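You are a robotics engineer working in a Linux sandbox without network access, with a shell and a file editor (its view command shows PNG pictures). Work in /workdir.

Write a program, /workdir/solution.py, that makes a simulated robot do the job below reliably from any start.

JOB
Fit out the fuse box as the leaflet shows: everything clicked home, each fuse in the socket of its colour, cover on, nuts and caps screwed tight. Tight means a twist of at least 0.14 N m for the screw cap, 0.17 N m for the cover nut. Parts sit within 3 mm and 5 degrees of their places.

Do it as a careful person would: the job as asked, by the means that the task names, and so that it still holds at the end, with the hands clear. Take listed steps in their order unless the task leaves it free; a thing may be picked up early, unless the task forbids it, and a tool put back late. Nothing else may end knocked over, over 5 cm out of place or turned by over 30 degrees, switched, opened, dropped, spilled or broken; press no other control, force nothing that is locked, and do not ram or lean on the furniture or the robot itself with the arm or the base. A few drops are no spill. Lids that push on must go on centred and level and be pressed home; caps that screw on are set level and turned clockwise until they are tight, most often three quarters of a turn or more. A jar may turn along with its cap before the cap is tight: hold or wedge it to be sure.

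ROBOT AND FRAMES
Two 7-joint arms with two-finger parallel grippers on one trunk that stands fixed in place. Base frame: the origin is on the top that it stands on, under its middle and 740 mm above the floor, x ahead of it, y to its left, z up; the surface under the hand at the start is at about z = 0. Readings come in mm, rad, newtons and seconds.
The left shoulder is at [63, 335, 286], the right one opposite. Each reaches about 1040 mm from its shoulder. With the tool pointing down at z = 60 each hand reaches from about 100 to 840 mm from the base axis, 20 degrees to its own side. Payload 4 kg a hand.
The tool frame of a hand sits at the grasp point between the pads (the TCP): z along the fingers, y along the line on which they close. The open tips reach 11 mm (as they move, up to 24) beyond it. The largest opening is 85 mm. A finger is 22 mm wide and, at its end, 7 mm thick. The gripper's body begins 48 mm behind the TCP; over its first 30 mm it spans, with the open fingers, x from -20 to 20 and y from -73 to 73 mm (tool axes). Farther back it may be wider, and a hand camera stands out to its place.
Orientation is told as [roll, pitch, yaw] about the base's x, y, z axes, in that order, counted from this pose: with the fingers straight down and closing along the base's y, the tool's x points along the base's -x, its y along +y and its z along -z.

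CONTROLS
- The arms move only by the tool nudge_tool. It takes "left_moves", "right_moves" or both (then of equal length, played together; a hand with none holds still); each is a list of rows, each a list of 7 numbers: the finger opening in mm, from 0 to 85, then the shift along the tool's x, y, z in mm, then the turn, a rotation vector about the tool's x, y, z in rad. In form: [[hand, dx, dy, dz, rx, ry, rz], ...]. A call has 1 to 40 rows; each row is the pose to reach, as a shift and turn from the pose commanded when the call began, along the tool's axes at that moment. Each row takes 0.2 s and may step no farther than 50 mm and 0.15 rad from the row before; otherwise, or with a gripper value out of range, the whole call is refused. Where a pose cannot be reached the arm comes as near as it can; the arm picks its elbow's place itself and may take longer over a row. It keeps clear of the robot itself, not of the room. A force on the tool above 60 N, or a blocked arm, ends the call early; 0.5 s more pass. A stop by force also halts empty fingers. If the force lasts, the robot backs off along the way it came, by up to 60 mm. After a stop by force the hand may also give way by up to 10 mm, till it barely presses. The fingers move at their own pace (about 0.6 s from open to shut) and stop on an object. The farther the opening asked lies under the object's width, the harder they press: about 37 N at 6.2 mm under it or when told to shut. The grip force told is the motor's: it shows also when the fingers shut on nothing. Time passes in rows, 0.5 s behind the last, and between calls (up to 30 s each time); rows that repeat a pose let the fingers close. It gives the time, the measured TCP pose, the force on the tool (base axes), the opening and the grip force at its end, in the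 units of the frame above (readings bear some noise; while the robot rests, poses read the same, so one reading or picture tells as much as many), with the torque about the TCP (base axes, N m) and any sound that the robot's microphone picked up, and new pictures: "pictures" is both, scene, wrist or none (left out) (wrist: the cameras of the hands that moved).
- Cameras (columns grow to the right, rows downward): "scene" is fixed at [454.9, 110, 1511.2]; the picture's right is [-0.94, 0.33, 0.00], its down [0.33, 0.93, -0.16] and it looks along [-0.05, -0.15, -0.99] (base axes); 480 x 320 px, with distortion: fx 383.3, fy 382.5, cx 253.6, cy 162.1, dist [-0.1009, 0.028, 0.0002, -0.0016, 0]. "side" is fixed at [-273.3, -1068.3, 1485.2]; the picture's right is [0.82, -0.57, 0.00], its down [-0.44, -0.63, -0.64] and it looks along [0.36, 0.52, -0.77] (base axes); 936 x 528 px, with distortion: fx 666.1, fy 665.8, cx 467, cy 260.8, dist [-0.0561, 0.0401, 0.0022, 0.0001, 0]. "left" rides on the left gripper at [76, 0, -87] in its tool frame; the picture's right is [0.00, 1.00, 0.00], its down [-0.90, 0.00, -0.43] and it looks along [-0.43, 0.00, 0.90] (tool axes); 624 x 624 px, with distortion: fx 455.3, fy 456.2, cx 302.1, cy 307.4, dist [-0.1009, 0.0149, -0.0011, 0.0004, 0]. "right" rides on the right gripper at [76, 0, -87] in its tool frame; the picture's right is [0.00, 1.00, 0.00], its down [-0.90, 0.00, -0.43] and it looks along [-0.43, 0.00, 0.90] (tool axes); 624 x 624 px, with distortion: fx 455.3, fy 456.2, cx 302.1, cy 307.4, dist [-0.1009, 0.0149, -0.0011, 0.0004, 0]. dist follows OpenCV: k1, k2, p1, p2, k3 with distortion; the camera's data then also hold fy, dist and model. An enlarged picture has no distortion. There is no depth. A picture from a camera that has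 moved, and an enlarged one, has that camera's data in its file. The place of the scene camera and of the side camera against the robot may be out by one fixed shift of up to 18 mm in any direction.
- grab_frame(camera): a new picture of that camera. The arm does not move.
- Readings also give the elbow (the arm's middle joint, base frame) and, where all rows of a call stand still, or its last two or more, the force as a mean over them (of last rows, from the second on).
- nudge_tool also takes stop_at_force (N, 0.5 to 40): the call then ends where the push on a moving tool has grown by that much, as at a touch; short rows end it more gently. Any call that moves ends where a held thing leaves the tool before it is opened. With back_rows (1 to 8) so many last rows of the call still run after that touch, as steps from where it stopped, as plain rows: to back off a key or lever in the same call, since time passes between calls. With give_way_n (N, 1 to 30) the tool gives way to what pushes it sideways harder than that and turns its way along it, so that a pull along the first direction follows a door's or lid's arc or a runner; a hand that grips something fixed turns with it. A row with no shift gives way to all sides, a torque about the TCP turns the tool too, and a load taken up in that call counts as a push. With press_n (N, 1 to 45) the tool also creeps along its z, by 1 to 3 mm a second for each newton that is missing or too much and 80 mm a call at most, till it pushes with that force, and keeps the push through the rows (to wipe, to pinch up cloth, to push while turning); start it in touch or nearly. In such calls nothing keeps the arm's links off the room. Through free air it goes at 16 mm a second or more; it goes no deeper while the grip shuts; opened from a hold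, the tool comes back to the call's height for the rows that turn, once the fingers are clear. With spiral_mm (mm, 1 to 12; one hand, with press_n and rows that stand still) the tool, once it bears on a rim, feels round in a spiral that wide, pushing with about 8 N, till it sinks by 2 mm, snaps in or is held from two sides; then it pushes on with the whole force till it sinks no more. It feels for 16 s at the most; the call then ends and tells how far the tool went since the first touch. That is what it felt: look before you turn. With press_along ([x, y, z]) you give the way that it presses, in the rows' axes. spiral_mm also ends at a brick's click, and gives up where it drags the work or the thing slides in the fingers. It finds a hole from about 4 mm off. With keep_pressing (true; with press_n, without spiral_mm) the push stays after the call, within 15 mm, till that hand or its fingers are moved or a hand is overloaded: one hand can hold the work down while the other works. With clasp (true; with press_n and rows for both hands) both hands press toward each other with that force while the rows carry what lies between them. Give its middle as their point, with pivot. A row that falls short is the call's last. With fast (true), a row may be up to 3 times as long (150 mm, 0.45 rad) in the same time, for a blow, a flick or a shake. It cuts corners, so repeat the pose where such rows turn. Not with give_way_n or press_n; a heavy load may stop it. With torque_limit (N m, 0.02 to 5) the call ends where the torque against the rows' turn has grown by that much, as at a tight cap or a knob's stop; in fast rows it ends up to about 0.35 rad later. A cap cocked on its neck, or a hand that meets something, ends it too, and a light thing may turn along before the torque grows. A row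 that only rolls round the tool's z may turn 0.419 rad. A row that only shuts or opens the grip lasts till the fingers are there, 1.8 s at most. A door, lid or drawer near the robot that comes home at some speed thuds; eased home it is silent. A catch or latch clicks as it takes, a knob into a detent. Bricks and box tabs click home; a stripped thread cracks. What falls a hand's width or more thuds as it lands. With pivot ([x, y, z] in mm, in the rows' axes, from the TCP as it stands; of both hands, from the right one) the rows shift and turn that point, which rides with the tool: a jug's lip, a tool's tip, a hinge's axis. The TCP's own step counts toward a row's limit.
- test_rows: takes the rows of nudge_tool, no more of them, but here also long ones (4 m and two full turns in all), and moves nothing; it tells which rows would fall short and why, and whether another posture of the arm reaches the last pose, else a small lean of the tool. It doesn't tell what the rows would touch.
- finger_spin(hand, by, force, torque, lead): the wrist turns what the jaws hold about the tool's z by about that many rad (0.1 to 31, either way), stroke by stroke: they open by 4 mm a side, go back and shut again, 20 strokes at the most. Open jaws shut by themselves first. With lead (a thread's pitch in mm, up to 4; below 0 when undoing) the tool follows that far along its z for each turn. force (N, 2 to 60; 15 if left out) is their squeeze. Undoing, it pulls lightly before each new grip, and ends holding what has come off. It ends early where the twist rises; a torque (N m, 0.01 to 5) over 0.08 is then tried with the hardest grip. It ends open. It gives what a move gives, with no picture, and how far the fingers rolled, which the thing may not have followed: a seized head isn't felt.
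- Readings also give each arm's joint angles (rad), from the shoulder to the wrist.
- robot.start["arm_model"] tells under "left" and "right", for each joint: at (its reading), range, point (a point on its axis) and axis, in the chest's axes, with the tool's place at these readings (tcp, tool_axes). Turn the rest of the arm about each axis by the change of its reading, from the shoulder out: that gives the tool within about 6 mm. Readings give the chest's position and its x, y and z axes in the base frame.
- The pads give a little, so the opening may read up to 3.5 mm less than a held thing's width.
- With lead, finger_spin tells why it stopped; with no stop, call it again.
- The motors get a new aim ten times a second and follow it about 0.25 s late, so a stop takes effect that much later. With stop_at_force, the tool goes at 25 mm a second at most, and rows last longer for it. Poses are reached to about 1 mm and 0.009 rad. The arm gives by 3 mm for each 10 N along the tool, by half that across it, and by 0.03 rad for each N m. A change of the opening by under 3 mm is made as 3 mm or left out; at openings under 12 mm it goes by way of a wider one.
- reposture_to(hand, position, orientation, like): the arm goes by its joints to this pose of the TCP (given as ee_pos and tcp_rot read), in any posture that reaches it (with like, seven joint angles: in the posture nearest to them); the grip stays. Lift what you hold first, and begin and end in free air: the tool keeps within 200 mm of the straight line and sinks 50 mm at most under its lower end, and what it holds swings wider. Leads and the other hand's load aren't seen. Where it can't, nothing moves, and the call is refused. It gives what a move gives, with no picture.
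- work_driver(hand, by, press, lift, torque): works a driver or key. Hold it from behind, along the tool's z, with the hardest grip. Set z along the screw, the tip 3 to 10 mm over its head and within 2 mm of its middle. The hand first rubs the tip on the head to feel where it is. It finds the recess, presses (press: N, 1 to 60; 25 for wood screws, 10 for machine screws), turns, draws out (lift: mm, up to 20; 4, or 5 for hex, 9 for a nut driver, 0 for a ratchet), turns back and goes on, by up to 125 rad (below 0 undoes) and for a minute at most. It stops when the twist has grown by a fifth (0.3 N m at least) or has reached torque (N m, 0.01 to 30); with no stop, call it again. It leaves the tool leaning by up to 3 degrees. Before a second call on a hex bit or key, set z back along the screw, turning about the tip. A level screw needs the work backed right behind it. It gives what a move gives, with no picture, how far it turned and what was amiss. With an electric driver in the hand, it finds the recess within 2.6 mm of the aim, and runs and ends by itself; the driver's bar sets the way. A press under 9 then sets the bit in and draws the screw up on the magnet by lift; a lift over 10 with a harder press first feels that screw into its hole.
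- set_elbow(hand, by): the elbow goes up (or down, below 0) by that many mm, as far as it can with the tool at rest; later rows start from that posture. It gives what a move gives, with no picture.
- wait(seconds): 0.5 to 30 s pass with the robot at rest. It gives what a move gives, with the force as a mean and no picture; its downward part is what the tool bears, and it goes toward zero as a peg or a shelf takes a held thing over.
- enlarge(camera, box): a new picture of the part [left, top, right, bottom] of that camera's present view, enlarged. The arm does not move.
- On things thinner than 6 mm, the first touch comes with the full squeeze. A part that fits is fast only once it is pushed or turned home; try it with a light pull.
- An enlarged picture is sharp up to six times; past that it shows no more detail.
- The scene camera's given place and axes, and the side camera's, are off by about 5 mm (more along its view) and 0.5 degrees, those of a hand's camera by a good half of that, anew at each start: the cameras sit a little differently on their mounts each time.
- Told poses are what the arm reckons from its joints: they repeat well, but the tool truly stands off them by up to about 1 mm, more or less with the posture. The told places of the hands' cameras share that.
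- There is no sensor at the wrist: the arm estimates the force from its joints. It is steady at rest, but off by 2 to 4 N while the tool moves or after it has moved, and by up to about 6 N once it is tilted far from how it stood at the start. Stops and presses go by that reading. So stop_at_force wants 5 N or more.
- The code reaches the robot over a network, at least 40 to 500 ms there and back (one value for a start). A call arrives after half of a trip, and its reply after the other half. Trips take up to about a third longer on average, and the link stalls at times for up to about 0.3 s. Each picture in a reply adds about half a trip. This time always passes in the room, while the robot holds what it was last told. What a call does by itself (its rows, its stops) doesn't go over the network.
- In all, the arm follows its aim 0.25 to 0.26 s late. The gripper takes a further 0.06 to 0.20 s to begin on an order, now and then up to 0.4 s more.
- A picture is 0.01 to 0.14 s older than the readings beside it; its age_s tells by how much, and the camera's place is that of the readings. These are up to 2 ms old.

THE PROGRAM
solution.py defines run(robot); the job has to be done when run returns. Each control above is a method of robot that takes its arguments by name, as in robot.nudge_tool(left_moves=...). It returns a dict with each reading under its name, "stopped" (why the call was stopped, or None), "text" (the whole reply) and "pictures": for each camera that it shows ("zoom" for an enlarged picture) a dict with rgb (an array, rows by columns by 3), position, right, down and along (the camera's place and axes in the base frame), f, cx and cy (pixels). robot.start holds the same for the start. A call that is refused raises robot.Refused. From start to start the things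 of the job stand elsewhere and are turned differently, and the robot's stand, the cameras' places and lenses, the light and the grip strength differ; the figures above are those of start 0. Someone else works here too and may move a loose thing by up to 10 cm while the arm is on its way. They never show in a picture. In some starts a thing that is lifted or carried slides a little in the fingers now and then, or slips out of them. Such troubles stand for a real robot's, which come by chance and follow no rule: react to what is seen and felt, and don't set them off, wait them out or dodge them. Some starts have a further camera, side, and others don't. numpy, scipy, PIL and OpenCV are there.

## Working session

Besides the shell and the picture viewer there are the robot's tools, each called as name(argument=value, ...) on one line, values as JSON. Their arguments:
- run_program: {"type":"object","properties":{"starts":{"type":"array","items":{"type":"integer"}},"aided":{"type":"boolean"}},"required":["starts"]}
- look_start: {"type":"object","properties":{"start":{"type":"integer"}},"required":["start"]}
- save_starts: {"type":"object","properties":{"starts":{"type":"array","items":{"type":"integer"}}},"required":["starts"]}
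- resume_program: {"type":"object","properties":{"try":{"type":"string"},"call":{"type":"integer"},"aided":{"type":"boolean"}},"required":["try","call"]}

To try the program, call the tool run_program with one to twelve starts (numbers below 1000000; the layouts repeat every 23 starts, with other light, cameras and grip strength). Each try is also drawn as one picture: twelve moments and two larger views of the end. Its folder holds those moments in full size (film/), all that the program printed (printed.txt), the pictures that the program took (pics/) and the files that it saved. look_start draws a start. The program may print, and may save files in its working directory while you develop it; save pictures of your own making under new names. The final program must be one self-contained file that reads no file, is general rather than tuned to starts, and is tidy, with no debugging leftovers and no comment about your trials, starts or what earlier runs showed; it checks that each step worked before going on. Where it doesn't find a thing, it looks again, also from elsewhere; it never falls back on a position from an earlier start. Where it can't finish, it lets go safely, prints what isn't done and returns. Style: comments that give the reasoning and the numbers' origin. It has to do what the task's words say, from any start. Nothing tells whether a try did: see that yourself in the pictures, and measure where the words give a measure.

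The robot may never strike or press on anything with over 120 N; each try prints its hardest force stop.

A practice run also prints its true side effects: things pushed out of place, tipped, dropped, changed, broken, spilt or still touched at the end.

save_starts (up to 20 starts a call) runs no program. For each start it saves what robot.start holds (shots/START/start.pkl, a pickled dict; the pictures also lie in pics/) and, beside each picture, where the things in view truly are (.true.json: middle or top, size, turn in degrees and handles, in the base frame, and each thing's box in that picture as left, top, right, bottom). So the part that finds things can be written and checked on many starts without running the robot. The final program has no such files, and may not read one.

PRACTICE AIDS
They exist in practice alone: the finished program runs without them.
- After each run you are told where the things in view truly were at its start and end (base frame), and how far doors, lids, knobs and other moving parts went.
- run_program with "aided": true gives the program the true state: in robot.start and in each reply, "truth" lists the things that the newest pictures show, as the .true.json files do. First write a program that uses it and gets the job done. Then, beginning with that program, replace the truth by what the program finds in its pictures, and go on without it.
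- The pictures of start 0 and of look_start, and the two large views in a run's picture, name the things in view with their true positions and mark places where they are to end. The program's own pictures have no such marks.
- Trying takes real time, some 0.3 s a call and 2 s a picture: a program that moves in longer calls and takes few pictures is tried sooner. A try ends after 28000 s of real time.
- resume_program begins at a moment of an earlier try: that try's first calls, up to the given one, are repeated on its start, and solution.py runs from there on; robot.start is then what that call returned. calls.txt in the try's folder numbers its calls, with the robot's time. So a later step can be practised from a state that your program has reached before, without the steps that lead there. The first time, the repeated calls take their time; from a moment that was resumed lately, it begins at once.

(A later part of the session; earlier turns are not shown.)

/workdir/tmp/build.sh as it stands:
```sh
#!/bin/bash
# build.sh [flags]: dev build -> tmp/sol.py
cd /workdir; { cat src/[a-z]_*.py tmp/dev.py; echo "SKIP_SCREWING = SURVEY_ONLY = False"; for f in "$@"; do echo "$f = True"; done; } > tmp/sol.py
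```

```bash
cd /workdir; cat src/h_plan.py
```

```text
# ------------------------------------------------------------------------------ planning

# Out of the way: the arm stands nearly straight up over its own foot.
PARKED = np.array([0, -0.05, 0, 0.55, 0, 0.6, 0])
FOLDED = np.array([0, 0, 0, 1.4, 0, 1.7, 0])  # the hand hangs 470 mm high, 320 mm from the foot
ARM_MARGIN = [0, 0, 0, 10]  # the robot stops short when one arm comes about this near to the other
BACK = 110.0  # a part this far ahead of its grip is in the middle of the hand camera's picture
LIFT = 110.0  # lifted this far, a part passes over the tallest things (96 mm)
HAND_CHANGE = 12.0  # seconds that it takes to park one arm and bring out the other
ONE_MORE_PICK = 35.0  # seconds, with an allowance for what may go wrong in it

# Places on the bench, 20 mm apart, as far as the arms reach.
CELLS = np.array(list(itertools.product(range(-260, 861, 20), range(-1060, 861, 20), [0])), float)


TAKE, LEAVE, FIT = range(3)  # what a visit is for


class Visit:
    """How an arm comes to a part that stands at a pose, to take it or to leave it there.

    free and laden are the tool's ways out from there, with open fingers and with the part;
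    q, q_free and q_laden are the postures there and at their outer ends.
    """

    def __init__(self, arm, grip, at, opening, lifts):
        self.arm, self.grip, self.at, self.opening = arm, grip, at, opening
        self.T = at @ grip.T
        back = self.T @ pose((0, 0, -BACK))
        self.free = [back] if back[2, 3] > 125 else [back, raised(back, 150 - back[2, 3])]
        self.laden = [raised(self.T, LIFT)] if lifts else self.free
        self.q = self.q_free = self.q_laden = None
        self.cost = None


def usable(tools):
    """Whether tool poses lean by 60 degrees at most, with the fingers closing on the level."""
    return (tools[..., 2, 2] < -0.48) & (np.abs(tools[..., 2, 1]) < 0.3)


def lean_cost(tools):
    """Leaning costs room and sureness; like all costs here it is reckoned in seconds."""
    return 8 * np.arccos(-tools[..., 2, 2].clip(-1, 1)) ** 2


class Planner:
    """Knows what stands where, and finds grips, postures and routes that keep clear of it."""

    def __init__(self, arms):
        self.arms, self.in_use = arms, None
        self.box, self.furniture, self.parts = None, UNKNOWN_ROOM, []
        self.chance = np.random.default_rng(0)
        # The rest of the robot while an arm works: the mast and the other arm, parked.
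        self.spheres = {self.other(arm): np.vstack(
            [MAST, np.hstack(arm.chain.balls(PARKED[None], hand_balls(WIDEST)))[0] + ARM_MARGIN]) for arm in arms}
        self.shunned = []  # arms with postures that have been tried without success

    def things(self, but=None):
        """The things whose places are known."""
        return self.furniture + [part for part in self.parts if part is not but and not part.doubted]

    def other(self, arm):
        return self.arms[arm is self.arms[0]]

    def on_bench(self, points, margin=0):
        x, y, _ = placed(inverse(self.box), points).T
        return ((x > BENCH_X[0] + margin) & (x < BENCH_X[1] - margin)
                & (y > BENCH_Y[0] + margin) & (y < BENCH_Y[1] - margin))

    @staticmethod
    def link_gap(links, things, spheres, wander=0):
        """How far the arm's links keep from things, and its hand from the arm, if the elbow
        may be so many mm out of its place."""
        column, upper_arm, forearm, hand = links
        thicker = np.outer(np.r_[np.linspace(0, wander, 10), np.linspace(wander, 0, 8)], [0, 0, 0, 1])
        return np.minimum(gap(np.hstack([upper_arm, forearm]) + thicker, things, spheres),
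                          gap_between(hand, np.hstack([column, upper_arm[:, :6]])) - 10)

    def room_at(self, arm, q, spheres):
        """For postures q, the clearance of the whole arm and its load: from the known things
        in one row, and from the clutter in another."""
        links, things = arm.chain.balls(q, arm.carried()), self.things(but=arm.part)
        return np.array([np.minimum(gap(links[3], things + [BENCH_TOP], spheres), self.link_gap(links, things, spheres)),
                         gap(links[3], [CLUTTER], MAST)])

    def posture(self, arm, T):
        """The handiest posture for a pose in free air, or None."""
        postures, awkward = arm.chain.postures(T)
        for i in np.argsort(awkward + travel_time(arm.q, postures))[:6]:
            q = arm.chain.follow(postures[i], T[None])
            if q is not None and self.room_at(arm, q, self.spheres[arm]).min() > 20:
                return q[0]
        return None

    def route(self, arm, goal, refused):
        """Postures by which the arm gets to the goal posture, the first not among refused; or None.

        reposture_to moves all joints evenly, and wants the tool within 200 mm of the straight
        line and at most 50 mm under its lower end.  This is a search for the quickest such
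        legs, through raised and random postures, each leg checked when it comes up.
        """
        chain, spheres = arm.chain, np.vstack([MAST, self.other(arm).balls() + ARM_MARGIN])

        def passable(a, b):
            q = np.linspace(a, b, int(np.abs(b - a).max() / 0.03) + 3)
            tcp = chain.tool(q)[:, :3, 3]
            way = unit(tcp[-1] - tcp[0] + 1e-6)
            nearest = tcp[0] + np.outer(np.clip((tcp - tcp[0]) @ way, 0, length(tcp[-1] - tcp[0])), way)
            if length(tcp - nearest).max() > 170 or tcp[:, 2].min() < min(tcp[0, 2], tcp[-1, 2]) - 30:
                return False
            room = self.room_at(arm, q, spheres)
            # Near an end that has less than 15 mm of room, that has to do.
            needed = np.min([np.full(room.shape, 15.0)]
                            + [room[:, [i]] - 3 + 0.1 * length(tcp - tcp[i]) for i, end in ((0, a), (-1, b))
                               if end is arm.q or end is goal], 0)
            return (room > needed).all()

        ends = np.array([arm.q, goal])
        lifted = [chain.follow(q, raised(chain.tool(q), np.array([height]))) for q in ends for height in (70, 160, 280)]
        near = np.vstack([ends, *(q for q in lifted if q is not None)])
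        # Joint 1 swings the arm round at one height.  Joints 2, 4 and 6 draw it in, folded or
        # straight up, so that it can swing round freely.
        swung = [near + [swing, 0, 0, 0, 0, 0, 0] for swing in (-0.5, 0.5)]
        line = np.linspace(*ends, 5)
        folded, straight = (np.where(np.arange(7) % 2, np.copysign(q, line), line) for q in (FOLDED, PARKED))
        between = np.vstack([(line + folded) / 2, (folded + straight) / 2])
        vias = np.vstack([line[1:-1], near[2:], *swung, folded, straight, between,
                          np.repeat(between, 4, 0) + self.chance.normal(0, 0.3, (40, 7)),
                          np.repeat(ends, 15, 0) + self.chance.normal(0, 0.2, (30, 7))])
        vias = vias[(chain.margin(vias) > 0.1) & (np.abs(vias[:, 5]) > WRIST_BEND)
                    & (self.room_at(arm, vias, spheres).min(0) > 20)]
        stops, reached = [arm.q, goal, *vias], set()
        # A load is carried low, so that it comes to no harm if it falls.
        tolls = 0.01 * chain.tool(np.array(stops))[:, 2, 3] * (arm.part is not None)
        queue = [(0.0, 0.0, [0])]
        while queue:
            _, time, path = heapq.heappop(queue)
            here = stops[path[-1]]
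            if path[-1] in reached or len(path) > 1 and not passable(stops[path[-2]], here):
                continue
            if len(path) == 2 and any(np.array_equal(here, q) for q in refused):
                continue
            if here is goal:
                return [stops[i] for i in path[1:]]
            reached.add(path[-1])
            for i, q in enumerate(stops):
                if i not in reached:
                    then = time + travel_time(here, q) + tolls[i]
                    heapq.heappush(queue, (then + (q is not goal) * travel_time(q, goal), then, path + [i]))
        return None

    def visit(self, arm, part, grip, poses, coming_from, purpose, tolls=0):
        """The best visit to the part in this grip, standing at one of poses; or None.
        Its cost takes in the pose's toll, and the way from a posture if one is given."""
        tools, tolls = poses @ grip.T, tolls + np.zeros(len(poses))
        poses, tools, tolls = (a[usable(tools) & (tolls < np.inf)] for a in (poses, tools, tolls))
        if len(poses) == 0:
            return None
        things, spheres = self.things(but=part), self.spheres[arm]

        def room(balls, offsets):
            if purpose == FIT:  # there the tips are meant to come close to the part's seat
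                balls = balls[balls[:, 3] > 4]
            return gap(balls_at(offsets, balls), things, spheres, 10.0).min(0)

        steps = np.array([0, 8, 18, 30, 45, 65, 85, BACK])
        backing = tools @ pose(np.outer(-steps, UP))[:, None]
        shut = hand_balls(grip.width, padding=3)
        lifts = room(shut, raised(tools, steps[:, None] * LIFT / BACK)) > 1.5
        # 8 mm a side round the part if there is room, else 4.
        openings = np.minimum(grip.width + np.array([16, 8]), WIDEST)
        rooms = np.array([room(hand_balls(o, padding=3), backing) for o in openings])
        narrow = rooms[1] > rooms[0] + 2
        clear = np.minimum(rooms[narrow.astype(int), range(len(tools))], room(shut, tools[None]))
        clear = np.where(gap(balls_at(tools, shut), [BENCH_TOP], MAST) > 0.3, clear, 0)
        costs = tolls + lean_cost(tools) + 1.5 * np.maximum(8 - clear, 0) + 2 * narrow + 4 * ~lifts
        if purpose == TAKE:
            # The camera has to see the whole part, and judges its place badly from the side.
            corners = part.shape.centre + 0.3 * CUBE * (part.shape.high - part.shape.low)
            lines = np.linspace(placed(inverse(grip.T), corners), arm.camera_pose[:3, 3] - BACK * UP, 12)
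            costs += 15 * (room(np.c_[lines.reshape(-1, 3), np.full(96, 4)], tools[None]) <= 0)
            steep = -(tools @ arm.camera_pose)[:, 2, 2]
            costs += 15 * np.maximum(0.7 - steep, 0)
            clear = clear * (steep > 0.5)

        options = []
        for i in np.flatnonzero(clear > 1.5):
            postures, awkward = arm.chain.postures(tools[i])
            total = costs[i] + awkward
            if coming_from is not None:
                flips = (purpose != TAKE) & (postures[:, 5] * coming_from[5] < 0)
                total += travel_time(coming_from, postures) + 6 * flips
            for shunning, q in self.shunned:
                total += 15 * (shunning is arm) * (np.abs(postures - q).max(1) < 0.5)
            options += [(total[j], i, postures[j]) for j in np.argsort(total)[:3]]
        best = None
        for cost, i, q in sorted(options, key=lambda option: option[0])[:16]:
            if best and best.cost <= cost:
                break
            visit = Visit(arm, grip, poses[i], openings[int(narrow[i])], lifts[i])
            q = arm.chain.follow(q, np.array([visit.T, visit.free[0], visit.free[-1], visit.laden[-1]]))
            if q is None or (q[:, 5] * np.sign(q[0, 5])).min() < WRIST_BEND:
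                continue
            # In straight moves the elbow is the robot's to place.
            link_room = self.link_gap(arm.chain.balls(q, shut), things, spheres, wander=12).min()
            visit.q, _, visit.q_free, visit.q_laden = q
            visit.cost = cost + 0.7 * max(20 - link_room, 0)
            if link_room > 5 and not (best and best.cost <= visit.cost):
                best = visit
        return best

    def free_spots(self, part, near):
        """Places on the bench with room for a part and the fingers, each with its cost for
        being cramped or out of the way; the handiest first."""
        cells = CELLS[self.on_bench(CELLS, 90)]
        feet = np.array([[*arm.chain.shoulder[:2], 10, 100] for arm in self.arms])
        radius = length(part.shape.high[:2] - part.shape.centre[:2])
        room = gap(np.c_[cells + 5 * UP, np.full(len(cells), radius)][:, None],
                   self.things(but=part), np.vstack([MAST, feet]), 90.0)
        # An arm moves most freely at about 450 mm from its foot.
        ease = np.min([np.abs(length(cells[:, :2] - foot[:2]) - 450) for foot in feet], 0)
        costs = (length(cells - part.centre) + length(cells - near) + 3 * ease) / 150 + (90 - room) / 8
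        spots = []
        for i in np.argsort(costs):
            if room[i] > 25 and len(spots) < 25 and all(length(cells[i] - spot) > 80 for spot, _ in spots):
                spots.append((cells[i], costs[i]))
        return spots

    def plan(self, part, goal):
        """The next pick and place for a part, and whether that takes it to its goal; or None.

        A part goes into the box upright, held from straight above.  If it can't be taken like
        that where it is, it is first stood on a free spot; and if it can't be taken for that
        either, it is laid down another way round.  So it is home after up to two more moves."""
        kind, spots = part.kind, self.free_spots(part, goal[:3, 3])
        stands = [(pose(spot, turn(2, circle(12))) @ rest, toll) for rest in kind.rests for spot, toll in spots]

        def leave(arm, grip, moves, coming_from=None, least=np.inf):
            """The best visit that leaves the part so many moves from home, their cost included."""
            if moves == 0:
                return self.visit(arm, part, grip, kind.equivalents(goal), coming_from, FIT) if grip.fits else None
            best, later = None, min(remaining(a, g, moves - 1) for a in self.arms for g in kind.grips)
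            for i, (poses, toll) in enumerate(stands[:len(spots)] if moves == 1 else stands):
                visit = (toll + later + lean_cost(poses[0] @ grip.T) < least
                         and self.visit(arm, part, grip, poses, coming_from, LEAVE))
                if visit and toll + later + visit.cost < least:
                    after = np.min([onward(a, i, moves - 1) + HAND_CHANGE * (a is not arm) for a in self.arms], 0)
                    visit = self.visit(arm, part, grip, poses, coming_from, LEAVE, toll + after)
                    if visit and visit.cost < least:
                        best, least = visit, visit.cost
            return best

        @functools.cache
        def remaining(arm, grip, moves):
            visit = leave(arm, grip, moves)
            return visit.cost if visit else np.inf

        @functools.cache
        def onward(arm, stand, moves):
            """What it costs for an arm to go on from each of a stand's poses."""
            poses = stands[stand][0]
            costs = np.full(1 if kind.is_round and abs(poses[0, 2, 2]) > 0.9 else len(poses), np.inf)
            for grip in sorted(kind.grips, key=lambda grip: remaining(arm, grip, moves)):
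                for i in np.flatnonzero(costs > remaining(arm, grip, moves) + 3):
                    pick = self.visit(arm, part, grip, kind.equivalents(poses[i]), None, TAKE)
                    if pick:
                        costs[i] = min(costs[i], pick.cost + remaining(arm, grip, moves))
            return np.resize(costs, len(poses))

        def cost(pick):
            return pick.cost + HAND_CHANGE * (pick.arm is not self.in_use)

        picks = sorted(filter(None, (self.visit(arm, part, grip, kind.equivalents(part.T), arm.q, TAKE)
                                     for arm in self.arms for grip in kind.grips)), key=cost)
        best, least = None, np.inf
        for moves, pick in itertools.product(range(3), picks):
            before = cost(pick) + moves * ONE_MORE_PICK
            place = before < least and leave(pick.arm, pick.grip, moves, pick.q_laden, least - before)
            if place and before + place.cost < least:
                best, least = (pick, place, moves == 0), before + place.cost
        return best
```

```bash
cd /workdir; cat src/i_job.py; cat tmp/dev.py
```

```text
# -------------------------------------------------------------------------------- the job

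LOOKING_DOWN = np.diag([1.0, -1.0, -1.0])  # a camera's axes
SURVEY_HEIGHT = 530.0  # from here a picture spans 700 mm and the smallest part 18 pixels
ATTEMPTS = 8  # picks for one part, counting those that stand it up


class Job(Planner):
    def __init__(self, robot):
        super().__init__([Arm(robot, hand) for hand in HANDS])
        self.robot = robot
        self.lookouts = [lookout for arm in self.arms for lookout in self.lookouts_of(arm)]
        self.socket_colours = None
        self.visiting = None  # the visit under way

    # .................................................................... getting about

    def travel(self, arm, goal):
        if arm is not self.in_use:
            self.park()
            self.in_use = arm
        refused = []
        for _ in range(5):
            route = self.route(arm, goal, refused)
            if route is None:
                if arm.T[2, 3] < 300:  # from higher up there are more ways
                    arm.move(raised(arm.aim, 50))
                continue
            try:
                for q in route:
                    arm.go(q)
                return
            except self.robot.Refused as refusal:
                log("   refused:", refusal)  # dev
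                refused.append(q)
        raise Trouble(f"the {arm.hand} arm finds no clear way")

    def park(self):
        arm = self.in_use
        if arm and np.abs(arm.q - PARKED)[:6].max() > 0.05:
            self.travel(arm, np.r_[PARKED[:6], arm.q[6].clip(-2, 2)])
        self.in_use = None

    def picture(self, arm):
        return arm.picture(np.vstack([MAST, self.other(arm).balls()]))

    # .................................................................. finding things

    def lookouts_of(self, arm):
        """Poses from which the arm's camera looks straight down, each with a rough posture
        and the cells that the robot doesn't hide from there."""
        for azimuth, radius, roll in itertools.product(circle(12), (170, 330, 500), circle(6)):
            eye = arm.chain.shoulder * [1, 1, 0] + turn(2, azimuth) @ [radius, 0, SURVEY_HEIGHT]
            camera = pose(eye, turn(2, azimuth + roll) @ LOOKING_DOWN)
            T = camera @ inverse(arm.camera_pose)
            postures, awkward = arm.chain.postures(T)
            if len(postures) and awkward.min() < 5:
                q = postures[awkward.argmin()]
                local = placed(inverse(camera), CELLS)
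                shown = (np.abs(local[:, :2]) < 0.58 * local[:, 2:]).all(1)  # the picture less its rim
                balls = np.vstack([self.spheres[arm], *np.hstack(arm.chain.balls(q[None], hand_balls(WIDEST)))])
                shown[shown] = in_sight(eye, CELLS[shown], balls + [0, 0, 0, 4])
                yield arm, T, q, shown

    def tour(self, odds, count):
        """Pictures from on high, each from where the most is to be gained for the time.
        odds tells for each cell how likely the thing sought is there."""
        lookouts = list(self.lookouts)
        while count and lookouts:
            known = [] if self.box is None else self.things()
            odds = odds * (gap(np.c_[CELLS + 3 * UP, 0 * odds][:, None], known, MAST) > 0)
            worth = [odds[shown].sum() / (4 + travel_time(arm.q, q) + HAND_CHANGE * (arm is not self.in_use))
                     for arm, _, q, shown in lookouts]
            arm, T, _, shown = lookouts.pop(np.argmax(worth))
            q = self.posture(arm, T)
            if q is None:
                continue
            try:
                self.travel(arm, q)
            except Trouble:
                continue
            if arm.opening < WIDEST:
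                arm.fingers(WIDEST)
            view = self.picture(arm)
            yield view
            count -= 1
            # Bare wood settles a cell.  Anything else that no known thing explains calls for
            # another look, though less so each time.
            index, inside = view.lookup(view.project(CELLS))
            open_ = inside & ~view.taken_by(known and self.things())[index]
            bare = cv2.erode(view.wood.astype(np.uint8), np.ones((11, 11), np.uint8))[index] > 0
            odds = odds * np.select([open_ & bare, open_, shown], [0.003, 0.7, 0.6], 1)

    def missing(self):
        found = [part.kind for part in self.parts if not part.doubted]
        return [kind for kind in KINDS if found.count(kind) < kind.count]

    def notice(self, view, least=GOOD):
        """Bring the list of loose parts up to date with a picture."""
        loose = [part for part in self.parts if not part.installed]
        for part in loose:
            if not part.doubted and view.shows_bare(part): log("   bare", part.kind, part.centre.round())  # dev
            part.doubted |= view.shows_bare(part)
        # A half-hidden part may have been taken for a smaller one of its colour, so all that
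        # have the colour of a missing kind are matched anew, and the larger match prevails.
        colours = {kind.colour for kind in self.missing()}
        known = [t for t in self.things() if t not in loose or t.kind.colour not in colours]
        kinds = [kind for kind in KINDS if kind.colour in colours]
        for part in find_parts(view, kinds, known, self.on_bench, least):
            rivals = [p for p in self.parts if p.overlaps(part)]
            if all(p.doubted or p.weight < part.weight for p in rivals):
                self.parts = [p for p in self.parts if p not in rivals] + [part]
                if not any(p.kind is part.kind and not p.doubted for p in rivals): log("   found", part.kind, part.centre.round(), "up %.1f quality %.2f" % (part.T[2, 2], part.quality), [p.kind.name for p in rivals])  # dev
        missing = self.missing()
        self.parts = [p for p in self.parts if not p.doubted or p.kind in missing]

    def search(self, enough, count):
        """Look round the bench till enough() holds: first where parts were lost, within the
        100 mm that someone may have moved them, and then outward from the box."""
        odds = np.exp(-(length(CELLS - self.box[:3, 3]) / 550) ** 4)
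        for part in self.parts:
            if part.doubted:
                odds = odds + 300 * np.exp(-(length((CELLS - part.centre)[:, :2]) / 120) ** 2)
        for i, view in enumerate(self.tour(odds * self.on_bench(CELLS), 0 if enough() else count)):
            # After a whole round, poorer matches have to do; the close look will sort them out.
            self.notice(view, GOOD if i < 9 else 0.35)
            if enough():
                break

    def calibrate(self, arm):
        """Learn how the camera truly sits on the hand, and where the box is.

        The box lies level on the bench, and has to come out at one place whichever way the
        hand is turned over it.  Returns the pictures."""
        postures = {roll: self.posture(arm, pose(self.box[:3, 3] + 340 * UP, turn(2, roll) @ LOOKING_DOWN)
                                       @ inverse(arm.camera_pose)) for roll in circle(12)}
        rolls = [roll for roll, q in postures.items() if q is not None and abs(q[6]) < 2.4]
        views, sightings = [], []
        while rolls and len(views) < 3:
            roll = rolls.pop(np.argmin([travel_time(arm.q, postures[roll]) for roll in rolls]))
            try:
                self.travel(arm, postures[roll])
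            except Trouble:
                continue
            view = self.picture(arm)
            T, support = fit_edges([view], BOX, self.box, LOOSE * [1, 1, 1, 0.1, 0.1, 0.1], 18)
            log("   box", round(np.degrees(roll)), (T @ inverse(self.box))[:3, :3].round(4)[[2, 0, 1], [1, 2, 0]], T[:3, 3].round(1), "support %.2f" % support)  # dev
            if support > GOOD:
                views.append(view)
                sightings.append(inverse(view.T) @ T)
                rolls = [other for other in rolls if np.cos(other - roll) < 0.1]  # a quarter turn away
        if len(views) < 2:
            raise Trouble(f"the {arm.hand} hand's camera doesn't make out the box")

        def unpack(x):
            return pose(x[:3], Rotation.from_rotvec(x[3:6]).as_matrix()), self.box @ pose([*x[6:8], 0], turn(2, x[8]))

        def misfit(x):
            mount, box = unpack(x)
            errors = np.array([inverse(box) @ view.told @ mount @ seen for view, seen in zip(views, sightings)])
            # An arm's told pose is good to about 0.5 mm and 2 mrad, its camera's to 4 mm and 6 mrad.
            return np.r_[errors[:, :3, 3].ravel() / 0.5, Rotation.from_matrix(errors[:, :3, :3]).as_rotvec().ravel() / 0.002,
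                         x[:3] / 4, x[3:6] / 0.006]

        fit = least_squares(misfit, np.zeros(9), x_scale="jac")
        arm.camera.mount, arm.box = unpack(fit.x)
        log("   mount", fit.x[:3].round(2), (fit.x[3:6] * 1000).round(1), "box", arm.box[:3, 3].round(1), fit.x[8].round(4), "misfit", fit.fun.round(1))  # dev
        return views

    def get_to_know(self):
        """Find the box, calibrate both cameras on it, read its labels and find the parts."""
        # The arms start side by side, and the one nearer to the middle may block the other.
        waiting = sorted(self.arms, key=lambda arm: -abs(arm.T[1, 3]))
        for self.in_use in waiting * 2:
            with contextlib.suppress(Trouble):
                self.park()
        for view in self.tour(np.exp(-(length(CELLS - [320, 0, 0]) / 200) ** 2), 8):
            box = find_box(view)
            if box is not None:
                break
        else:
            raise Trouble("the fuse box can't be found")
        self.box = pose(box[:3, 3] * [1, 1, 0], turn(2, np.arctan2(box[1, 0], box[0, 0])))
        self.furniture, views = furniture(self.box), []
        for arm in (self.in_use, self.other(self.in_use)):
            views += self.calibrate(arm)
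            self.box, self.furniture = arm.box, furniture(arm.box)
        self.socket_colours = read_labels(views, self.box)
        for view in views:
            self.notice(view)
        self.search(lambda: not self.missing(), 16)

    # .................................................................. taking a part

    def choose(self, kind):
        """A loose part of this kind, the nearest to the box; searched for if there is none."""
        def loose():
            return [p for p in self.parts if p.kind is kind and not p.doubted and not p.installed]

        # A lost part of any kind may be in the way, so it is looked for at once.
        self.search(lambda: not any(p.doubted for p in self.parts), 3)
        self.search(loose, 14)
        if not loose():
            raise Trouble(f"no {kind} is to be found")
        return min(loose(), key=lambda p: length(p.centre - self.box[:3, 3]))

    def look_closely(self, arm, part):
        # The robot's outline is drawn generously, and would blot out a part that stands by its foot.
        view, others = arm.picture(), self.things(but=part)
        seen, _ = match_at(view, part.kind, part.centre, view.taken_by(others), others, 0.3)
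        log("   close look", seen and ((seen.centre - part.centre).round(1), "up %.1f quality %.2f" % (seen.T[2, 2], seen.quality)))  # dev
        if seen is None or seen.quality < 0.35:
            part.doubted = True
            self.notice(self.picture(arm))
            raise Trouble(f"the {part.kind} isn't where it was")
        part.T = seen.T

    def come_to(self, part, goal):
        """Plan, and bring the hand to look at the part; again if what it sees upsets the plan."""
        for _ in range(4):
            plan = self.plan(part, goal)
            if plan is None:
                part.doubted = True  # it or its neighbours may have been misjudged
                raise Trouble(f"the {part.kind} can't be gripped where it is")
            pick, place, final = plan
            arm, self.visiting = pick.arm, pick
            log("  plan", arm.hand, "final" if final else place.at[:3, 3].round(), "lean %.0f %.0f" % tuple(np.degrees(np.arccos(-v.T[2, 2].clip(-1, 1))) for v in (pick, place)), "opening", pick.opening, "cost %.1f %.1f" % (pick.cost, place.cost))  # dev
            self.travel(arm, pick.q_free)
            if len(pick.free) > 1 or arm.opening < WIDEST:
                arm.move(pick.free[0], WIDEST)
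            self.look_closely(arm, part)
            poses = np.array([T for T in part.kind.equivalents(part.T) if angle_between(T, pick.at) < 0.2])
            pick = len(poses) and self.visit(arm, part, pick.grip, poses, arm.q, TAKE)
            if pick and length((pick.free[0] - arm.T)[:3, 3]) < 25:
                return pick, place, final
        raise Trouble(f"the {part.kind} looks different from each side")

    def take(self, part, pick):
        arm, grip, others = pick.arm, pick.grip, self.things(but=part)
        # A last look with the tips 8 mm short of the part, in case it has just been moved.
        depth = tip_reach(grip.width) - placed(inverse(grip.T), part.shape.skin)[:, 2].min() + 8
        arm.move(pick.T @ pose((0, 0, -depth)), pick.opening)
        view = arm.picture()
        part.T, support = fit_edges([view], part.shape, pick.at, ON_BENCH * [0.1, 0.1, 1, 1, 1, 0.1], 12, others)
        score, judged, _ = colour_match(view, part.shape, part.T, view.taken_by([]))
        log("   last look", (part.T - pick.at)[:3, 3].round(1), "%.3f" % angle_between(part.T, pick.at), "support %.2f colour %.2f" % (support, score / max(judged, 1)))  # dev
        if score < 0.1 * judged or length((part.T - pick.at)[:3, 3]) > 4:
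            part.doubted = True
            raise Trouble(f"the {part.kind} has been moved")
        T = part.T @ grip.T
        if arm.move(T, step=15, touch=8) and length((arm.T - T)[:3, 3]) > 1.5:
            part.doubted = True
            raise Trouble(f"the fingers met something on their way to the {part.kind}")
        arm.held = inverse(grip.T)
        arm.grasp(part, grip.width)
        for way in pick.laden:
            arm.move(way)

    # .................................................................. leaving a part

    def withdraw(self, place, T):
        """Open the fingers and take the hand back from the pose T along its own axis."""
        arm = place.arm
        if arm.part:
            arm.release(place.opening)
        arm.move(T @ pose((0, 0, -BACK)))
        for way in place.free[1:]:
            arm.move(way)

    def put_down(self, place):
        arm, part = place.arm, place.arm.part
        self.travel(arm, place.q_laden)
        for way in place.laden[-2::-1]:
            arm.move(way)
        arm.move(raised(place.T, 8))
        # It may have slid in the fingers, so the bench is felt for.
        arm.move(raised(place.T, -6), step=3, touch=6)
        part.T = place.at
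        self.withdraw(place, arm.T)

    def line_up(self, arm):
        """Measure the held part and the box in one picture, so that the arm's and the camera's
        errors drop out of the difference.  Corrects arm.held and returns the box's pose."""
        part, view, axes = arm.part, self.picture(arm), arm.T[:3, :3]
        expected = arm.T @ arm.held
        # Between the pads a part can slide along x and z and swing about y.  One picture is
        # weak on depth and swing, so these are left as they were unless they have clearly changed.
        loose, s1 = fit_edges([view], part.shape, expected, np.array([3, 1, 3, 0.01, 0.1, 0.01]), 24, axes=axes)
        tight, s2 = fit_edges([view], part.shape, expected, np.array([1, 1, 0.02, 0.001, 0.001, 0.005]), 9, axes=axes)
        slid = length((loose - expected)[:3, 3]) > 4 or angle_between(loose, expected) > 0.06
        for name, T, s in (("loose", loose, s1), ("tight", tight, s2)):  # dev
            log("   held", name, (axes.T @ (placed(T, part.shape.centre) - placed(expected, part.shape.centre))).round(2), (axes.T @ Rotation.from_matrix(T[:3, :3] @ expected[:3, :3].T).as_rotvec() * 57.3).round(1), "support %.2f" % s)  # dev
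        part.T = loose if slid and s1 > s2 else tight
        arm.held = inverse(arm.T) @ part.T
        if part.kind is COVER_KIND:  # it hides the box
            return arm.box
        box, support = fit_edges([view], BOX, arm.box, np.array([2, 2, 2, 0.001, 0.001, 0.003]), 10, self.parts)
        log("   box", (inverse(arm.box) @ box)[:3, 3].round(2), "support %.2f" % support)  # dev
        return box if support > 0.3 else arm.box

    def put_in(self, place):
        """Bring the held part to its place in the box and press or screw it home."""
        arm, part = place.arm, place.arm.part
        kind, goal = part.kind, inverse(self.box) @ place.at
        self.travel(arm, place.q_laden)
        for _ in range(3):
            arm.move(raised(arm.box @ goal @ inverse(arm.held), kind.hover - kind.seat))
            home = self.line_up(arm) @ goal @ inverse(arm.held)
            if self.press_home(arm, kind, home):
                break
        else:
            raise Trouble(f"the {kind} doesn't go in")
        if kind.pitch and not SKIP_SCREWING:
            self.screw_tight(arm, part, home)
        part.T, part.installed = arm.box @ goal, True
        self.withdraw(place, arm.T)
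        view = self.picture(arm)
        T, support = fit_edges([view], part.shape, part.T, LEVEL * [0.3, 0.3, 1, 1, 1, 1], 10, self.things(but=part))
        log("   check", (inverse(part.T) @ T)[:3, 3].round(1), "%.3f support %.2f" % (angle_between(T, part.T), support))  # dev

    def press_home(self, arm, kind, home):
        """Lower the held part and push it in; tells whether it went.  A screw part only has to
        enter.  home is the tool's pose with the part seated."""
        def foot():
            return kind.seat + arm.T[2, 3] - home[2, 3]

        arm.heard = []
        # The arm strays by up to 1 mm on its way down, which is made up for just over the rim.
        for height, step in ((kind.entered + 7, 6), (kind.seat - 4, 3)):
            arm.move(raised(home, foot() - kind.seat) @ inverse(arm.T) @ arm.aim)
            if arm.move(raised(arm.aim, height - foot()), step=step, touch=6):
                break
        log("   touch %.1f" % foot(), (arm.T - home)[:2, 3].round(1), "grip", arm.held_width)  # dev
        if foot() > kind.entered:
            arm.press(kind.push, spiral_mm=3)
            log("   spiral %.1f" % foot(), (arm.T - home)[:2, 3].round(1), (arm.stopped or "")[30:70])  # dev
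        for force in (kind.push, kind.push + 10) if kind.clicks else (kind.push,):
            if foot() < kind.entered and "snap" not in arm.heard:
                arm.press(force)
                log("   pressed %.1f" % foot(), (arm.T - home)[:2, 3].round(1), arm.force, set(arm.heard))  # dev
        if "snap" in arm.heard or foot() < kind.entered and not kind.clicks:
            return True
        # Take it out again, gently: if it resists, it is fast although no click was heard.
        arm.move(raised(arm.T, 0.5))
        return arm.move(raised(arm.aim, 12), step=3, touch=10) and foot() < kind.entered + 2

    def screw_tight(self, arm, part, home):
        kind, rolled = part.kind, 0
        # The thread is used up after so many rad; two more turns allow for finding its start.
        enough = 2 * np.pi * ((kind.entered - kind.seat) / kind.pitch + 2)
        while rolled < enough:
            angle, tight = arm.spin(min(30, enough - rolled + 0.1), kind.torque, kind.pitch)
            rolled += abs(angle)
            log("   rolled %.1f, tool %.1f over home" % (rolled, arm.T[2, 3] - home[2, 3]))  # dev
            if tight:
                return
            if arm.stopped or abs(angle) < 0.1:
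                break
        part.doubted = True
        raise Trouble(f"the {kind} doesn't tighten ({arm.stopped})")

    # ....................................................................... the steps

    def recover(self):
        """After trouble: leave a held part on the bench, and get the hand up into free air."""
        arm = self.in_use
        if arm is None:
            return
        if arm.part is None and arm.opening == 0:
            arm.fingers(min(arm.width + 10, WIDEST))
        # With a part it goes straight up, without one back the way it came; failing that, the other way.
        for up in (arm.part is not None, arm.part is None):
            if arm.T[2, 3] < 130:
                with contextlib.suppress(Trouble):
                    arm.move(raised(arm.T, 90) if up else arm.T @ pose((0, 0, -90)))
        if arm.part:
            part, grip = arm.part, Grip(inverse(arm.held), arm.held_width, False)
            for rest, (spot, _) in itertools.product(part.kind.rests, self.free_spots(part, part.centre)):
                place = self.visit(arm, part, grip, pose(spot, turn(2, circle(24))) @ rest, arm.q, LEAVE)
                if place:
                    self.shunned.append((arm, place.q))
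                    return self.put_down(place)
            raise Trouble(f"there is no room to put the {part.kind} down")

    def fit(self, kind, goal):
        """Get a part of this kind home at the goal pose; tells whether that worked."""
        self.shunned = []
        for _ in range(ATTEMPTS):
            part = self.visiting = None
            try:
                if self.in_use and self.in_use.part:
                    self.recover()
                part = self.choose(kind)
                pick, place, final = self.come_to(part, goal)
                self.take(part, pick)
                self.visiting = place
                if final:
                    self.put_in(place)
                else:
                    self.put_down(place)
            except (Trouble, self.robot.Refused) as trouble:
                print(f"{kind}: {trouble}")
                try:
                    self.recover()
                except (Trouble, self.robot.Refused) as more:
                    print(f"{kind}: {more}")
            if part and part.installed:
                return True
            if self.visiting:  # so as not to go round in circles
                self.shunned.append((self.visiting.arm, self.visiting.q))
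        return False

    def steps(self):
        """The leaflet's steps in their order: kinds of part with their places in the box."""
        places = ([(GROMMET_KIND, at) for at in GROMMET_AT]
                  + [(EARTH_BAR, (POCKET_X, RAIL_Y)), (NEUTRAL_BAR, (-POCKET_X, RAIL_Y))]
                  + [(kind, ((i - 1.5) * SLOT_PITCH, RAIL_Y)) for i, kind in enumerate(MODULES)]
                  + [(FUSES[colour], at) for colour, at in zip(self.socket_colours, SOCKET_AT)]
                  + [(COVER_KIND, (0, 0))]
                  + [(NUT_KIND, at) for at in STUD_AT] + [(CAP_KIND, at) for at in SOCKET_AT])
        return [(kind, self.box @ pose((*at, kind.seat))) for kind, at in places]


def run(robot):
    job = Job(robot)
    try:
        job.get_to_know()
        steps = job.steps()
        while steps and job.fit(*steps[0]):
            steps.pop(0)
        if steps:
            print("Not done:", ", ".join(kind.name for kind, _ in steps))
        job.park()
    except (Trouble, robot.Refused) as trouble:
        print("Not done:", trouble)


# ---- dev ----
import pickle as _pk, time as _tm, traceback as _tb
np.set_printoptions(precision=2, suppress=True, linewidth=200, legacy='1.25')
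_S = dict(t=0.0, n=0, t0=_tm.time())
import builtins as _bi
def log(*a):
    _bi.print('%4d %6.1f' % (_S['n'], _S['t']), *a, file=_S.get('f'), flush=True)
def print(*a):
    log('PRINT', *a)
    if 'f' in _S: _bi.print(_S['n'], *[str(x)[-600:] for x in a])
class Recorder:
    def __init__(s, robot):
        s.r = robot; s.start = robot.start; s.Refused = robot.Refused; _S['f'] = open('log.txt', 'w'); s.f = open('record.pkl', 'wb'); s.keep('start', {}, robot.start)
    def keep(s, name, k, reply):
        if isinstance(reply, dict):
            reply = dict(reply); reply['pictures'] = {c: {**p, 'rgb': cv2.imencode('.png', p['rgb'])[1]} for c, p in (reply.get('pictures') or {}).items()}
        _pk.dump((name, k, reply), s.f); s.f.flush()
    def __getattr__(s, name):
        def call(**k):
            _S['n'] += 1
            try: reply = getattr(s.r, name)(**k)
            except s.r.Refused as e:
                s.keep(name, k, str(e)); raise
            s.keep(name, k, reply); _S['t'] = reply.get('time_s', _S['t'])
            odd = reply.get('stopped') and 'as much as was asked' not in reply['stopped']
            if odd or 'thud' in str(reply.get('heard')) or 'crack' in str(reply.get('heard')): log('   !!', name, reply.get('stopped'), reply.get('heard'))
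            return reply
        return call
_run, _fit = run, Job.fit
def _fit2(job, kind, goal):
    log('STEP', kind, 'real %.0f' % (_tm.time() - _S['t0']))
    if not any(p.installed for p in job.parts) and type(job.robot).__name__ == 'Recorder':
        _pk.dump((job.box, [(p.kind.name, p.T, p.quality) for p in job.parts], job.socket_colours), open('layout.pkl', 'wb'))
        log('SURVEY', len(job.parts), 'missing', [k.name for k in job.missing()], 'colours', job.socket_colours, 'least q %.2f' % min(p.quality for p in job.parts))
    if SURVEY_ONLY: return False
    ok = _fit(job, kind, goal)
    if not ok and type(job.robot).__name__ == 'Recorder':
        try:
            arm = job.in_use or job.arms[1]; keep = arm.camera.mount, arm.box; log('EXTRA'); job.calibrate(arm); arm.camera.mount, arm.box = keep
        except Exception as e: log('extra failed', e)
    return ok
Job.fit = _fit2
def run(robot):
    _S.update(t=0.0, n=0, t0=_tm.time())
    try: _run(Recorder(robot) if type(robot).__name__ not in ('Fake', 'Replay') else robot)
    except Exception: print(_tb.format_exc())
    print('END sim %.0f' % _S['t'], 'real %.0f' % (_tm.time() - _S['t0']))
```

```bash
cd /workdir/tmp; cat t30.py bench1.py vw.py vt.py sub.py cr.py; ls ../runs | tail -30; nproc; free -g
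```

```text
from zv import *
import sol
runs={}; bad=0; n=0
for tag,_,calls,name,T in pickle.load(open('bench1.pkl','rb')):
    k=K[name]; out=[]
    for run,i in calls:
        R=runs.setdefault(run,None) or Run(run); runs[run]=R; v=R.view(i); c=placed(T,k.shape.centre)
        p,e=match_at(v,k,c+[2,-2,0],v.taken_by([]),[],0.3)
        ang=p and min(angle_between(E,p.T) for E in k.equivalents(T))
        if p and k.is_round: ang=np.arccos(np.clip(T[:3,2]@p.T[:3,2],-1,1))
        ok=p and ang<0.2 and length(p.centre-c)<3; bad+=not ok; n+=1
        out.append('%d:%s'%(i,'None' if not p else '%.2f%s'%(p.quality,'' if ok else '!(%.0f°,%.0f)'%(np.degrees(ang),length(p.centre-c)))))
    print(tag,name,' '.join(out))
print(bad,'of',n)
"""single close views with known poses -> bench1.pkl"""
from zv import *
cases=[]
S={**sets('021_start13'),**sets('021_start3')}
for key,s in S.items():
    vs=[s['R'].view(i) for i in s['calls']]; k=K[key[0]]
    T,sup=fit_edges(vs,k.shape,s['T'],np.array([5,5,.3,.01,.01,.3]),12)
    cases.append(('%s/%d'%key,s['R'].rec is None,[(run,i) for run in ['021_start13' if key[0] in('cap','red fuse') else '021_start3'] for i in s['calls']],key[0],T))
def add(run,calls,name,at,rest):
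    R=Run(run); vs=[R.view(i) for i in calls]; k=K[name]; best=(0,)
    for yaw in circle(24):
        T,s=fit_edges(vs,k.shape,pose((*at,0),turn(2,yaw))@k.rests[rest],ON_BENCH,14)
        if s>best[0]: best=s,T
    print(run,calls,best[0],placed(best[1],k.shape.centre),best[1][:3,2]); cases.append((run,0,[(run,i) for i in calls],name,best[1]))
add('020_start8',[87,95,104,106,109,118,127,135,147],'grommet',(100,120),1)
add('020_start8',[161,165,168,172,177,181],'grommet',(100,120),2)
add('020_start12',[102,106,122,137,139],'grommet',(217,23),1)
add('020_start10',[181,188,195,212,217,219,226,228,240],'neutral bar',(480,-505),0)
pickle.dump(cases,open('bench1.pkl','wb'))
"""views from a recorded run, with the run's calibration (parsed from printed.txt)"""
import re
from vt import *
from rec import load, pic
class Run:
    def __init__(s, run):
        s.rec=load(run); s.new=int(run[:3])>18; import os; f=f'/workdir/runs/{run}/log.txt'; s.text=open(f if os.path.exists(f) else f'/workdir/runs/{run}/printed.txt').read(); s.cam={h:Camera() for h in HANDS}; s.box={}
        for m in re.finditer(r'(\d+) +[\d.]+ +mount \[(.*?)\] \[(.*?)\] box \[(.*?)\]',s.text.split('EXTRA')[0]):
            h=s.rec[int(m[1])][1]['camera']; f=lambda t:np.array(t.split(),float)
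            s.cam[h].mount=pose(f(m[2]),Rotation.from_rotvec(f(m[3])/1000).as_matrix()); s.box[h]=f(m[4])
        for i,(n,k,r) in enumerate(s.rec[:40]):
            if n=='grab_frame': s.view(i)
    def tool(s,i,h=None):
        h=h or s.rec[i][1]['camera']
        while isinstance(s.rec[i][2],str) or h+'_ee_pos' not in s.rec[i][2]: i-=1
        r=s.rec[i][2]; return pose(r[h+'_ee_pos'],rpy(r[h+'_tcp_rot'])), r[h+'_opening']
    def view(s,i):
        h=s.rec[i][1]['camera']; T,o=s.tool(i)
        return View(s.pic(i),s.cam[h],balls_at(T,hand_balls(o)))
    def pic(s,i):
        h=s.rec[i][1]['camera']; p=pic(s.rec[i][2],h)
        if s.new: p['position']=placed(s.tool(i)[0],(inverse(s.tool(0,h)[0])@camera_pose(s.rec[0][2]['pictures'][h]))[:3,3])
        return p
def crop(v,things,centre,half=100,k=3,others=()):
    im=draw(v,things,k); u=(v.project(centre)*k).astype(int); im=cv2.copyMakeBorder(im,*[half*k]*4,cv2.BORDER_CONSTANT)
    return im[u[1]:u[1]+2*half*k,u[0]:u[0]+2*half*k]
import sys,pickle,json,time
sys.path.insert(0,'/workdir/tmp')
from sol import *
from builtins import print
np.set_printoptions(precision=2,suppress=True,linewidth=170)
def rpy(r): return Rotation.from_euler('xyz',r).as_matrix()@TOOL_DOWN
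def handballs(p,R,op):
    b=hand_balls(op); return np.c_[placed(pose(p,R),b[:,:3]),b[:,3]]
def startview(n,h,cam=None):
    st=pickle.load(open(f'/workdir/shots/{n}/start.pkl','rb'))
    return View(st['pictures'][h],cam or Camera(),handballs(st[h+'_ee_pos'],rpy(st[h+'_tcp_rot']),85))
def shotview(s,cam=None): return View(s['pic'],cam or Camera(),handballs(*s['pose'],s['opening']))
PAL=np.array([[0,0,255],[0,255,0],[255,0,0],[0,220,255],[255,255,255],[120,0,120]])
def classim(v):
    im=(v.maps[:6,...,None]*PAL[:,None,None]).max(0); im[v.wood]=np.maximum(im[v.wood],[20,50,70]); return im.astype(np.uint8)
def draw(v,things,k=1,mask=True):
    im=np.clip(v.smooth[:,:,::-1],0,255).astype(np.uint8).copy()
    if mask:
        c,_=cv2.findContours(v.blocked,cv2.RETR_LIST,cv2.CHAIN_APPROX_NONE); cv2.drawContours(im,c,-1,(0,255,0),1)
    im=cv2.resize(im,None,fx=k,fy=k,interpolation=cv2.INTER_CUBIC)
    for t in things:
        P=placed(t.T,t.shape.outline(placed(inverse(t.T),v.eye))[0]); P=P[v.unhidden(P,things)]
        for u in ((v.project(P)+.5)*k-.5).round().astype(int): im[max(u[1],0):u[1]+1+(k>1 or v.focal[0]>900)*(1+(v.focal[0]>900)),max(u[0],0):u[0]+1+(k>1 or v.focal[0]>900)*(1+(v.focal[0]>900))]=(255,0,255)
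        if hasattr(t,'kind'): u=(v.project(t.centre)*k).astype(int); cv2.putText(im,'%s %.2f'%(t.kind.name[:9],t.quality),(int(u[0])-20,int(u[1])-14*k),0,.42,(255,255,0),1)
    return im
def sheet(ims,nc,sz=None,out='/workdir/tmp/m.png'):
    if sz: ims=[cv2.resize(i,(sz,sz),interpolation=cv2.INTER_AREA) for i in ims]
    ims=list(ims)+[ims[0]*0]*(-len(ims)%nc); cv2.imwrite(out,np.vstack([np.hstack(ims[i:i+nc]) for i in range(0,len(ims),nc)]))
def sub(f,a,b,n=1):
    f='/workdir/src/'+{x[0]:x for x in __import__('os').listdir('/workdir/src')}[f] if len(f)==1 else f
    s=open(f).read(); assert s.count(a)>=1,(f,a); assert n==0 or s.count(a)==1,('many',f,a); open(f,'w').write(s.replace(a,b))
def between(f,a,b,new):
    f='/workdir/src/'+{x[0]:x for x in __import__('os').listdir('/workdir/src')}[f] if len(f)==1 else f
    s=open(f).read(); assert s.count(a)==1,(f,a); i=s.index(a); j=s.index(b,i+1) if b else len(s); open(f,'w').write(s[:i]+new+s[j:])
"""cr.py run x y z half call... : crops round a point -> m.png"""
from vw import *
R=Run(sys.argv[1]); c=np.array(sys.argv[2:5],float); half=int(sys.argv[5]); ims=[]
for i in map(int,sys.argv[6:]):
    v=R.view(i); im=crop(v,[],c,half,max(1,150//half)); im=cv2.resize(im,(300,300)); cv2.putText(im,str(i),(5,20),0,.6,(0,255,255),2); ims.append(im)
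nc=min(len(ims),4); ims+=[ims[0]*0]*(-len(ims)%nc); cv2.imwrite('/workdir/tmp/m.png',np.vstack([np.hstack(ims[i:i+nc]) for i in range(0,len(ims),nc)]))
011_start0
012_start0
013_start0
014_start1
015_start1
016_start1
017_start0
017_start10
017_start11
017_start2
017_start3
017_start4
017_start5
017_start6
017_start7
017_start8
017_start9
018_start1
018_start11
018_start20
018_start5
018_start6
018_start8
019_start20
020_start10
020_start12
020_start13
020_start8
021_start13
021_start3
2
               total        used        free      shared  buff/cache   available
Mem:               3           0           3           0           0           3
Swap:              0           0           0
```

```bash
cd /workdir/tmp; bash build.sh; time python t30.py; ls ../runs/020_start13 ../runs/020_start13/film; grep -n "STEP" ../runs/020_start13/log.txt | head -30; cat rv.py
```

```text
cap/0 cap 40:0.99 45:0.74 49:0.73 53:0.86
cap/1 cap 72:0.84 77:0.85 81:0.71 85:0.85
cap/2 cap 113:0.98 119:0.27 123:0.29 127:0.34
red fuse/1 red fuse 149:0.81 154:0.79 158:0.76 163:0.80
grommet/0 grommet 37:0.74 42:0.80 46:0.76 50:0.75
grommet/1 grommet 69:0.77 74:0.52!(179°,2) 80:0.85 86:0.80
grommet/2 grommet 114:1.00 118:0.79 123:0.83 128:0.83
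nut/0 nut 132:0.45 136:0.64 140:0.56 144:0.63
nut/1 nut 164:0.83 168:0.77 172:0.53!(179°,5) 176:0.78
020_start8 grommet 87:0.64!(178°,3) 95:0.87 104:0.84 106:0.59!(179°,3) 109:0.52!(174°,3) 118:0.91 127:0.66!(177°,3) 135:0.84 147:0.85
020_start8 grommet 161:0.87 165:0.85 168:0.90 172:0.85 177:0.86 181:0.85
020_start12 grommet 102:0.42!(57°,2) 106:0.44!(140°,1) 122:0.47!(90°,3) 137:0.47!(112°,4) 139:0.42!(90°,3)
020_start10 neutral bar 181:None 188:0.15!(180°,4) 195:None 212:None 217:None 219:0.08!(90°,22) 226:0.10!(90°,19) 228:None 240:0.19!(90°,20)
20 of 65
../runs/020_start13:
calls.txt
film
film.png
layout.pkl
log.txt
pics
printed.txt
record.pkl
solution.py

../runs/020_start13/film:
00_0s.png
01_52s.png
02_119s.png
03_193s.png
04_267s.png
05_468s.png
06_643s.png
07_974s.png
08_1141s.png
09_1478s.png
10_1898s.png
11_2243s.png
29:  36  125.8 STEP grommet real 199
41:  54  163.4 STEP grommet real 256
54:  86  216.5 STEP grommet real 335
68: 119  283.5 STEP earth bar real 442
85: 166  406.3 STEP neutral bar real 637
102: 214  541.3 STEP main switch real 865
115: 248  612.5 STEP earth-leakage breaker real 971
130: 284  700.6 STEP timer real 1114
152: 344  840.7 STEP bell transformer real 1321
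179: 410  997.7 STEP green fuse real 1569
198: 454 1092.4 STEP red fuse real 1726
208: 476 1133.8 STEP blue fuse real 1786
218: 498 1173.6 STEP yellow fuse real 1847
228: 517 1202.8 STEP cover real 1891
237: 537 1242.1 STEP nut real 1947
254: 558 1457.0 STEP nut real 2355
271: 579 1669.4 STEP cap real 2805
286: 599 1798.6 STEP cap real 3024
301: 622 1938.3 STEP cap real 3193
319: 659 2095.5 STEP cap real 3393
import sys; sys.path.insert(0,'/workdir/tmp')
from rec import *
# rv.py run call call ... -> tmp/m.png
rec=load(sys.argv[1]); ims=[]
for c in map(int,sys.argv[2:]):
    r=rec[c][2]; cam=list(r['pictures'])[0]; im=pic(r,cam)['rgb'][:,:,::-1].copy(); im=cv2.resize(im,(624,624)); cv2.putText(im,str(c),(5,20),0,.7,(0,255,255),2); ims.append(im)
nc=min(len(ims),2 if len(ims)<5 else 3)
if nc==3: ims=[cv2.resize(i,(480,480),interpolation=cv2.INTER_AREA) for i in ims]
ims+= [ims[0]*0]*(-len(ims)%nc); cv2.imwrite('/workdir/tmp/m.png',np.vstack([np.hstack(ims[i:i+nc]) for i in range(0,len(ims),nc)]))
real	0m8.071s
user	0m11.587s
sys	0m0.763s
```

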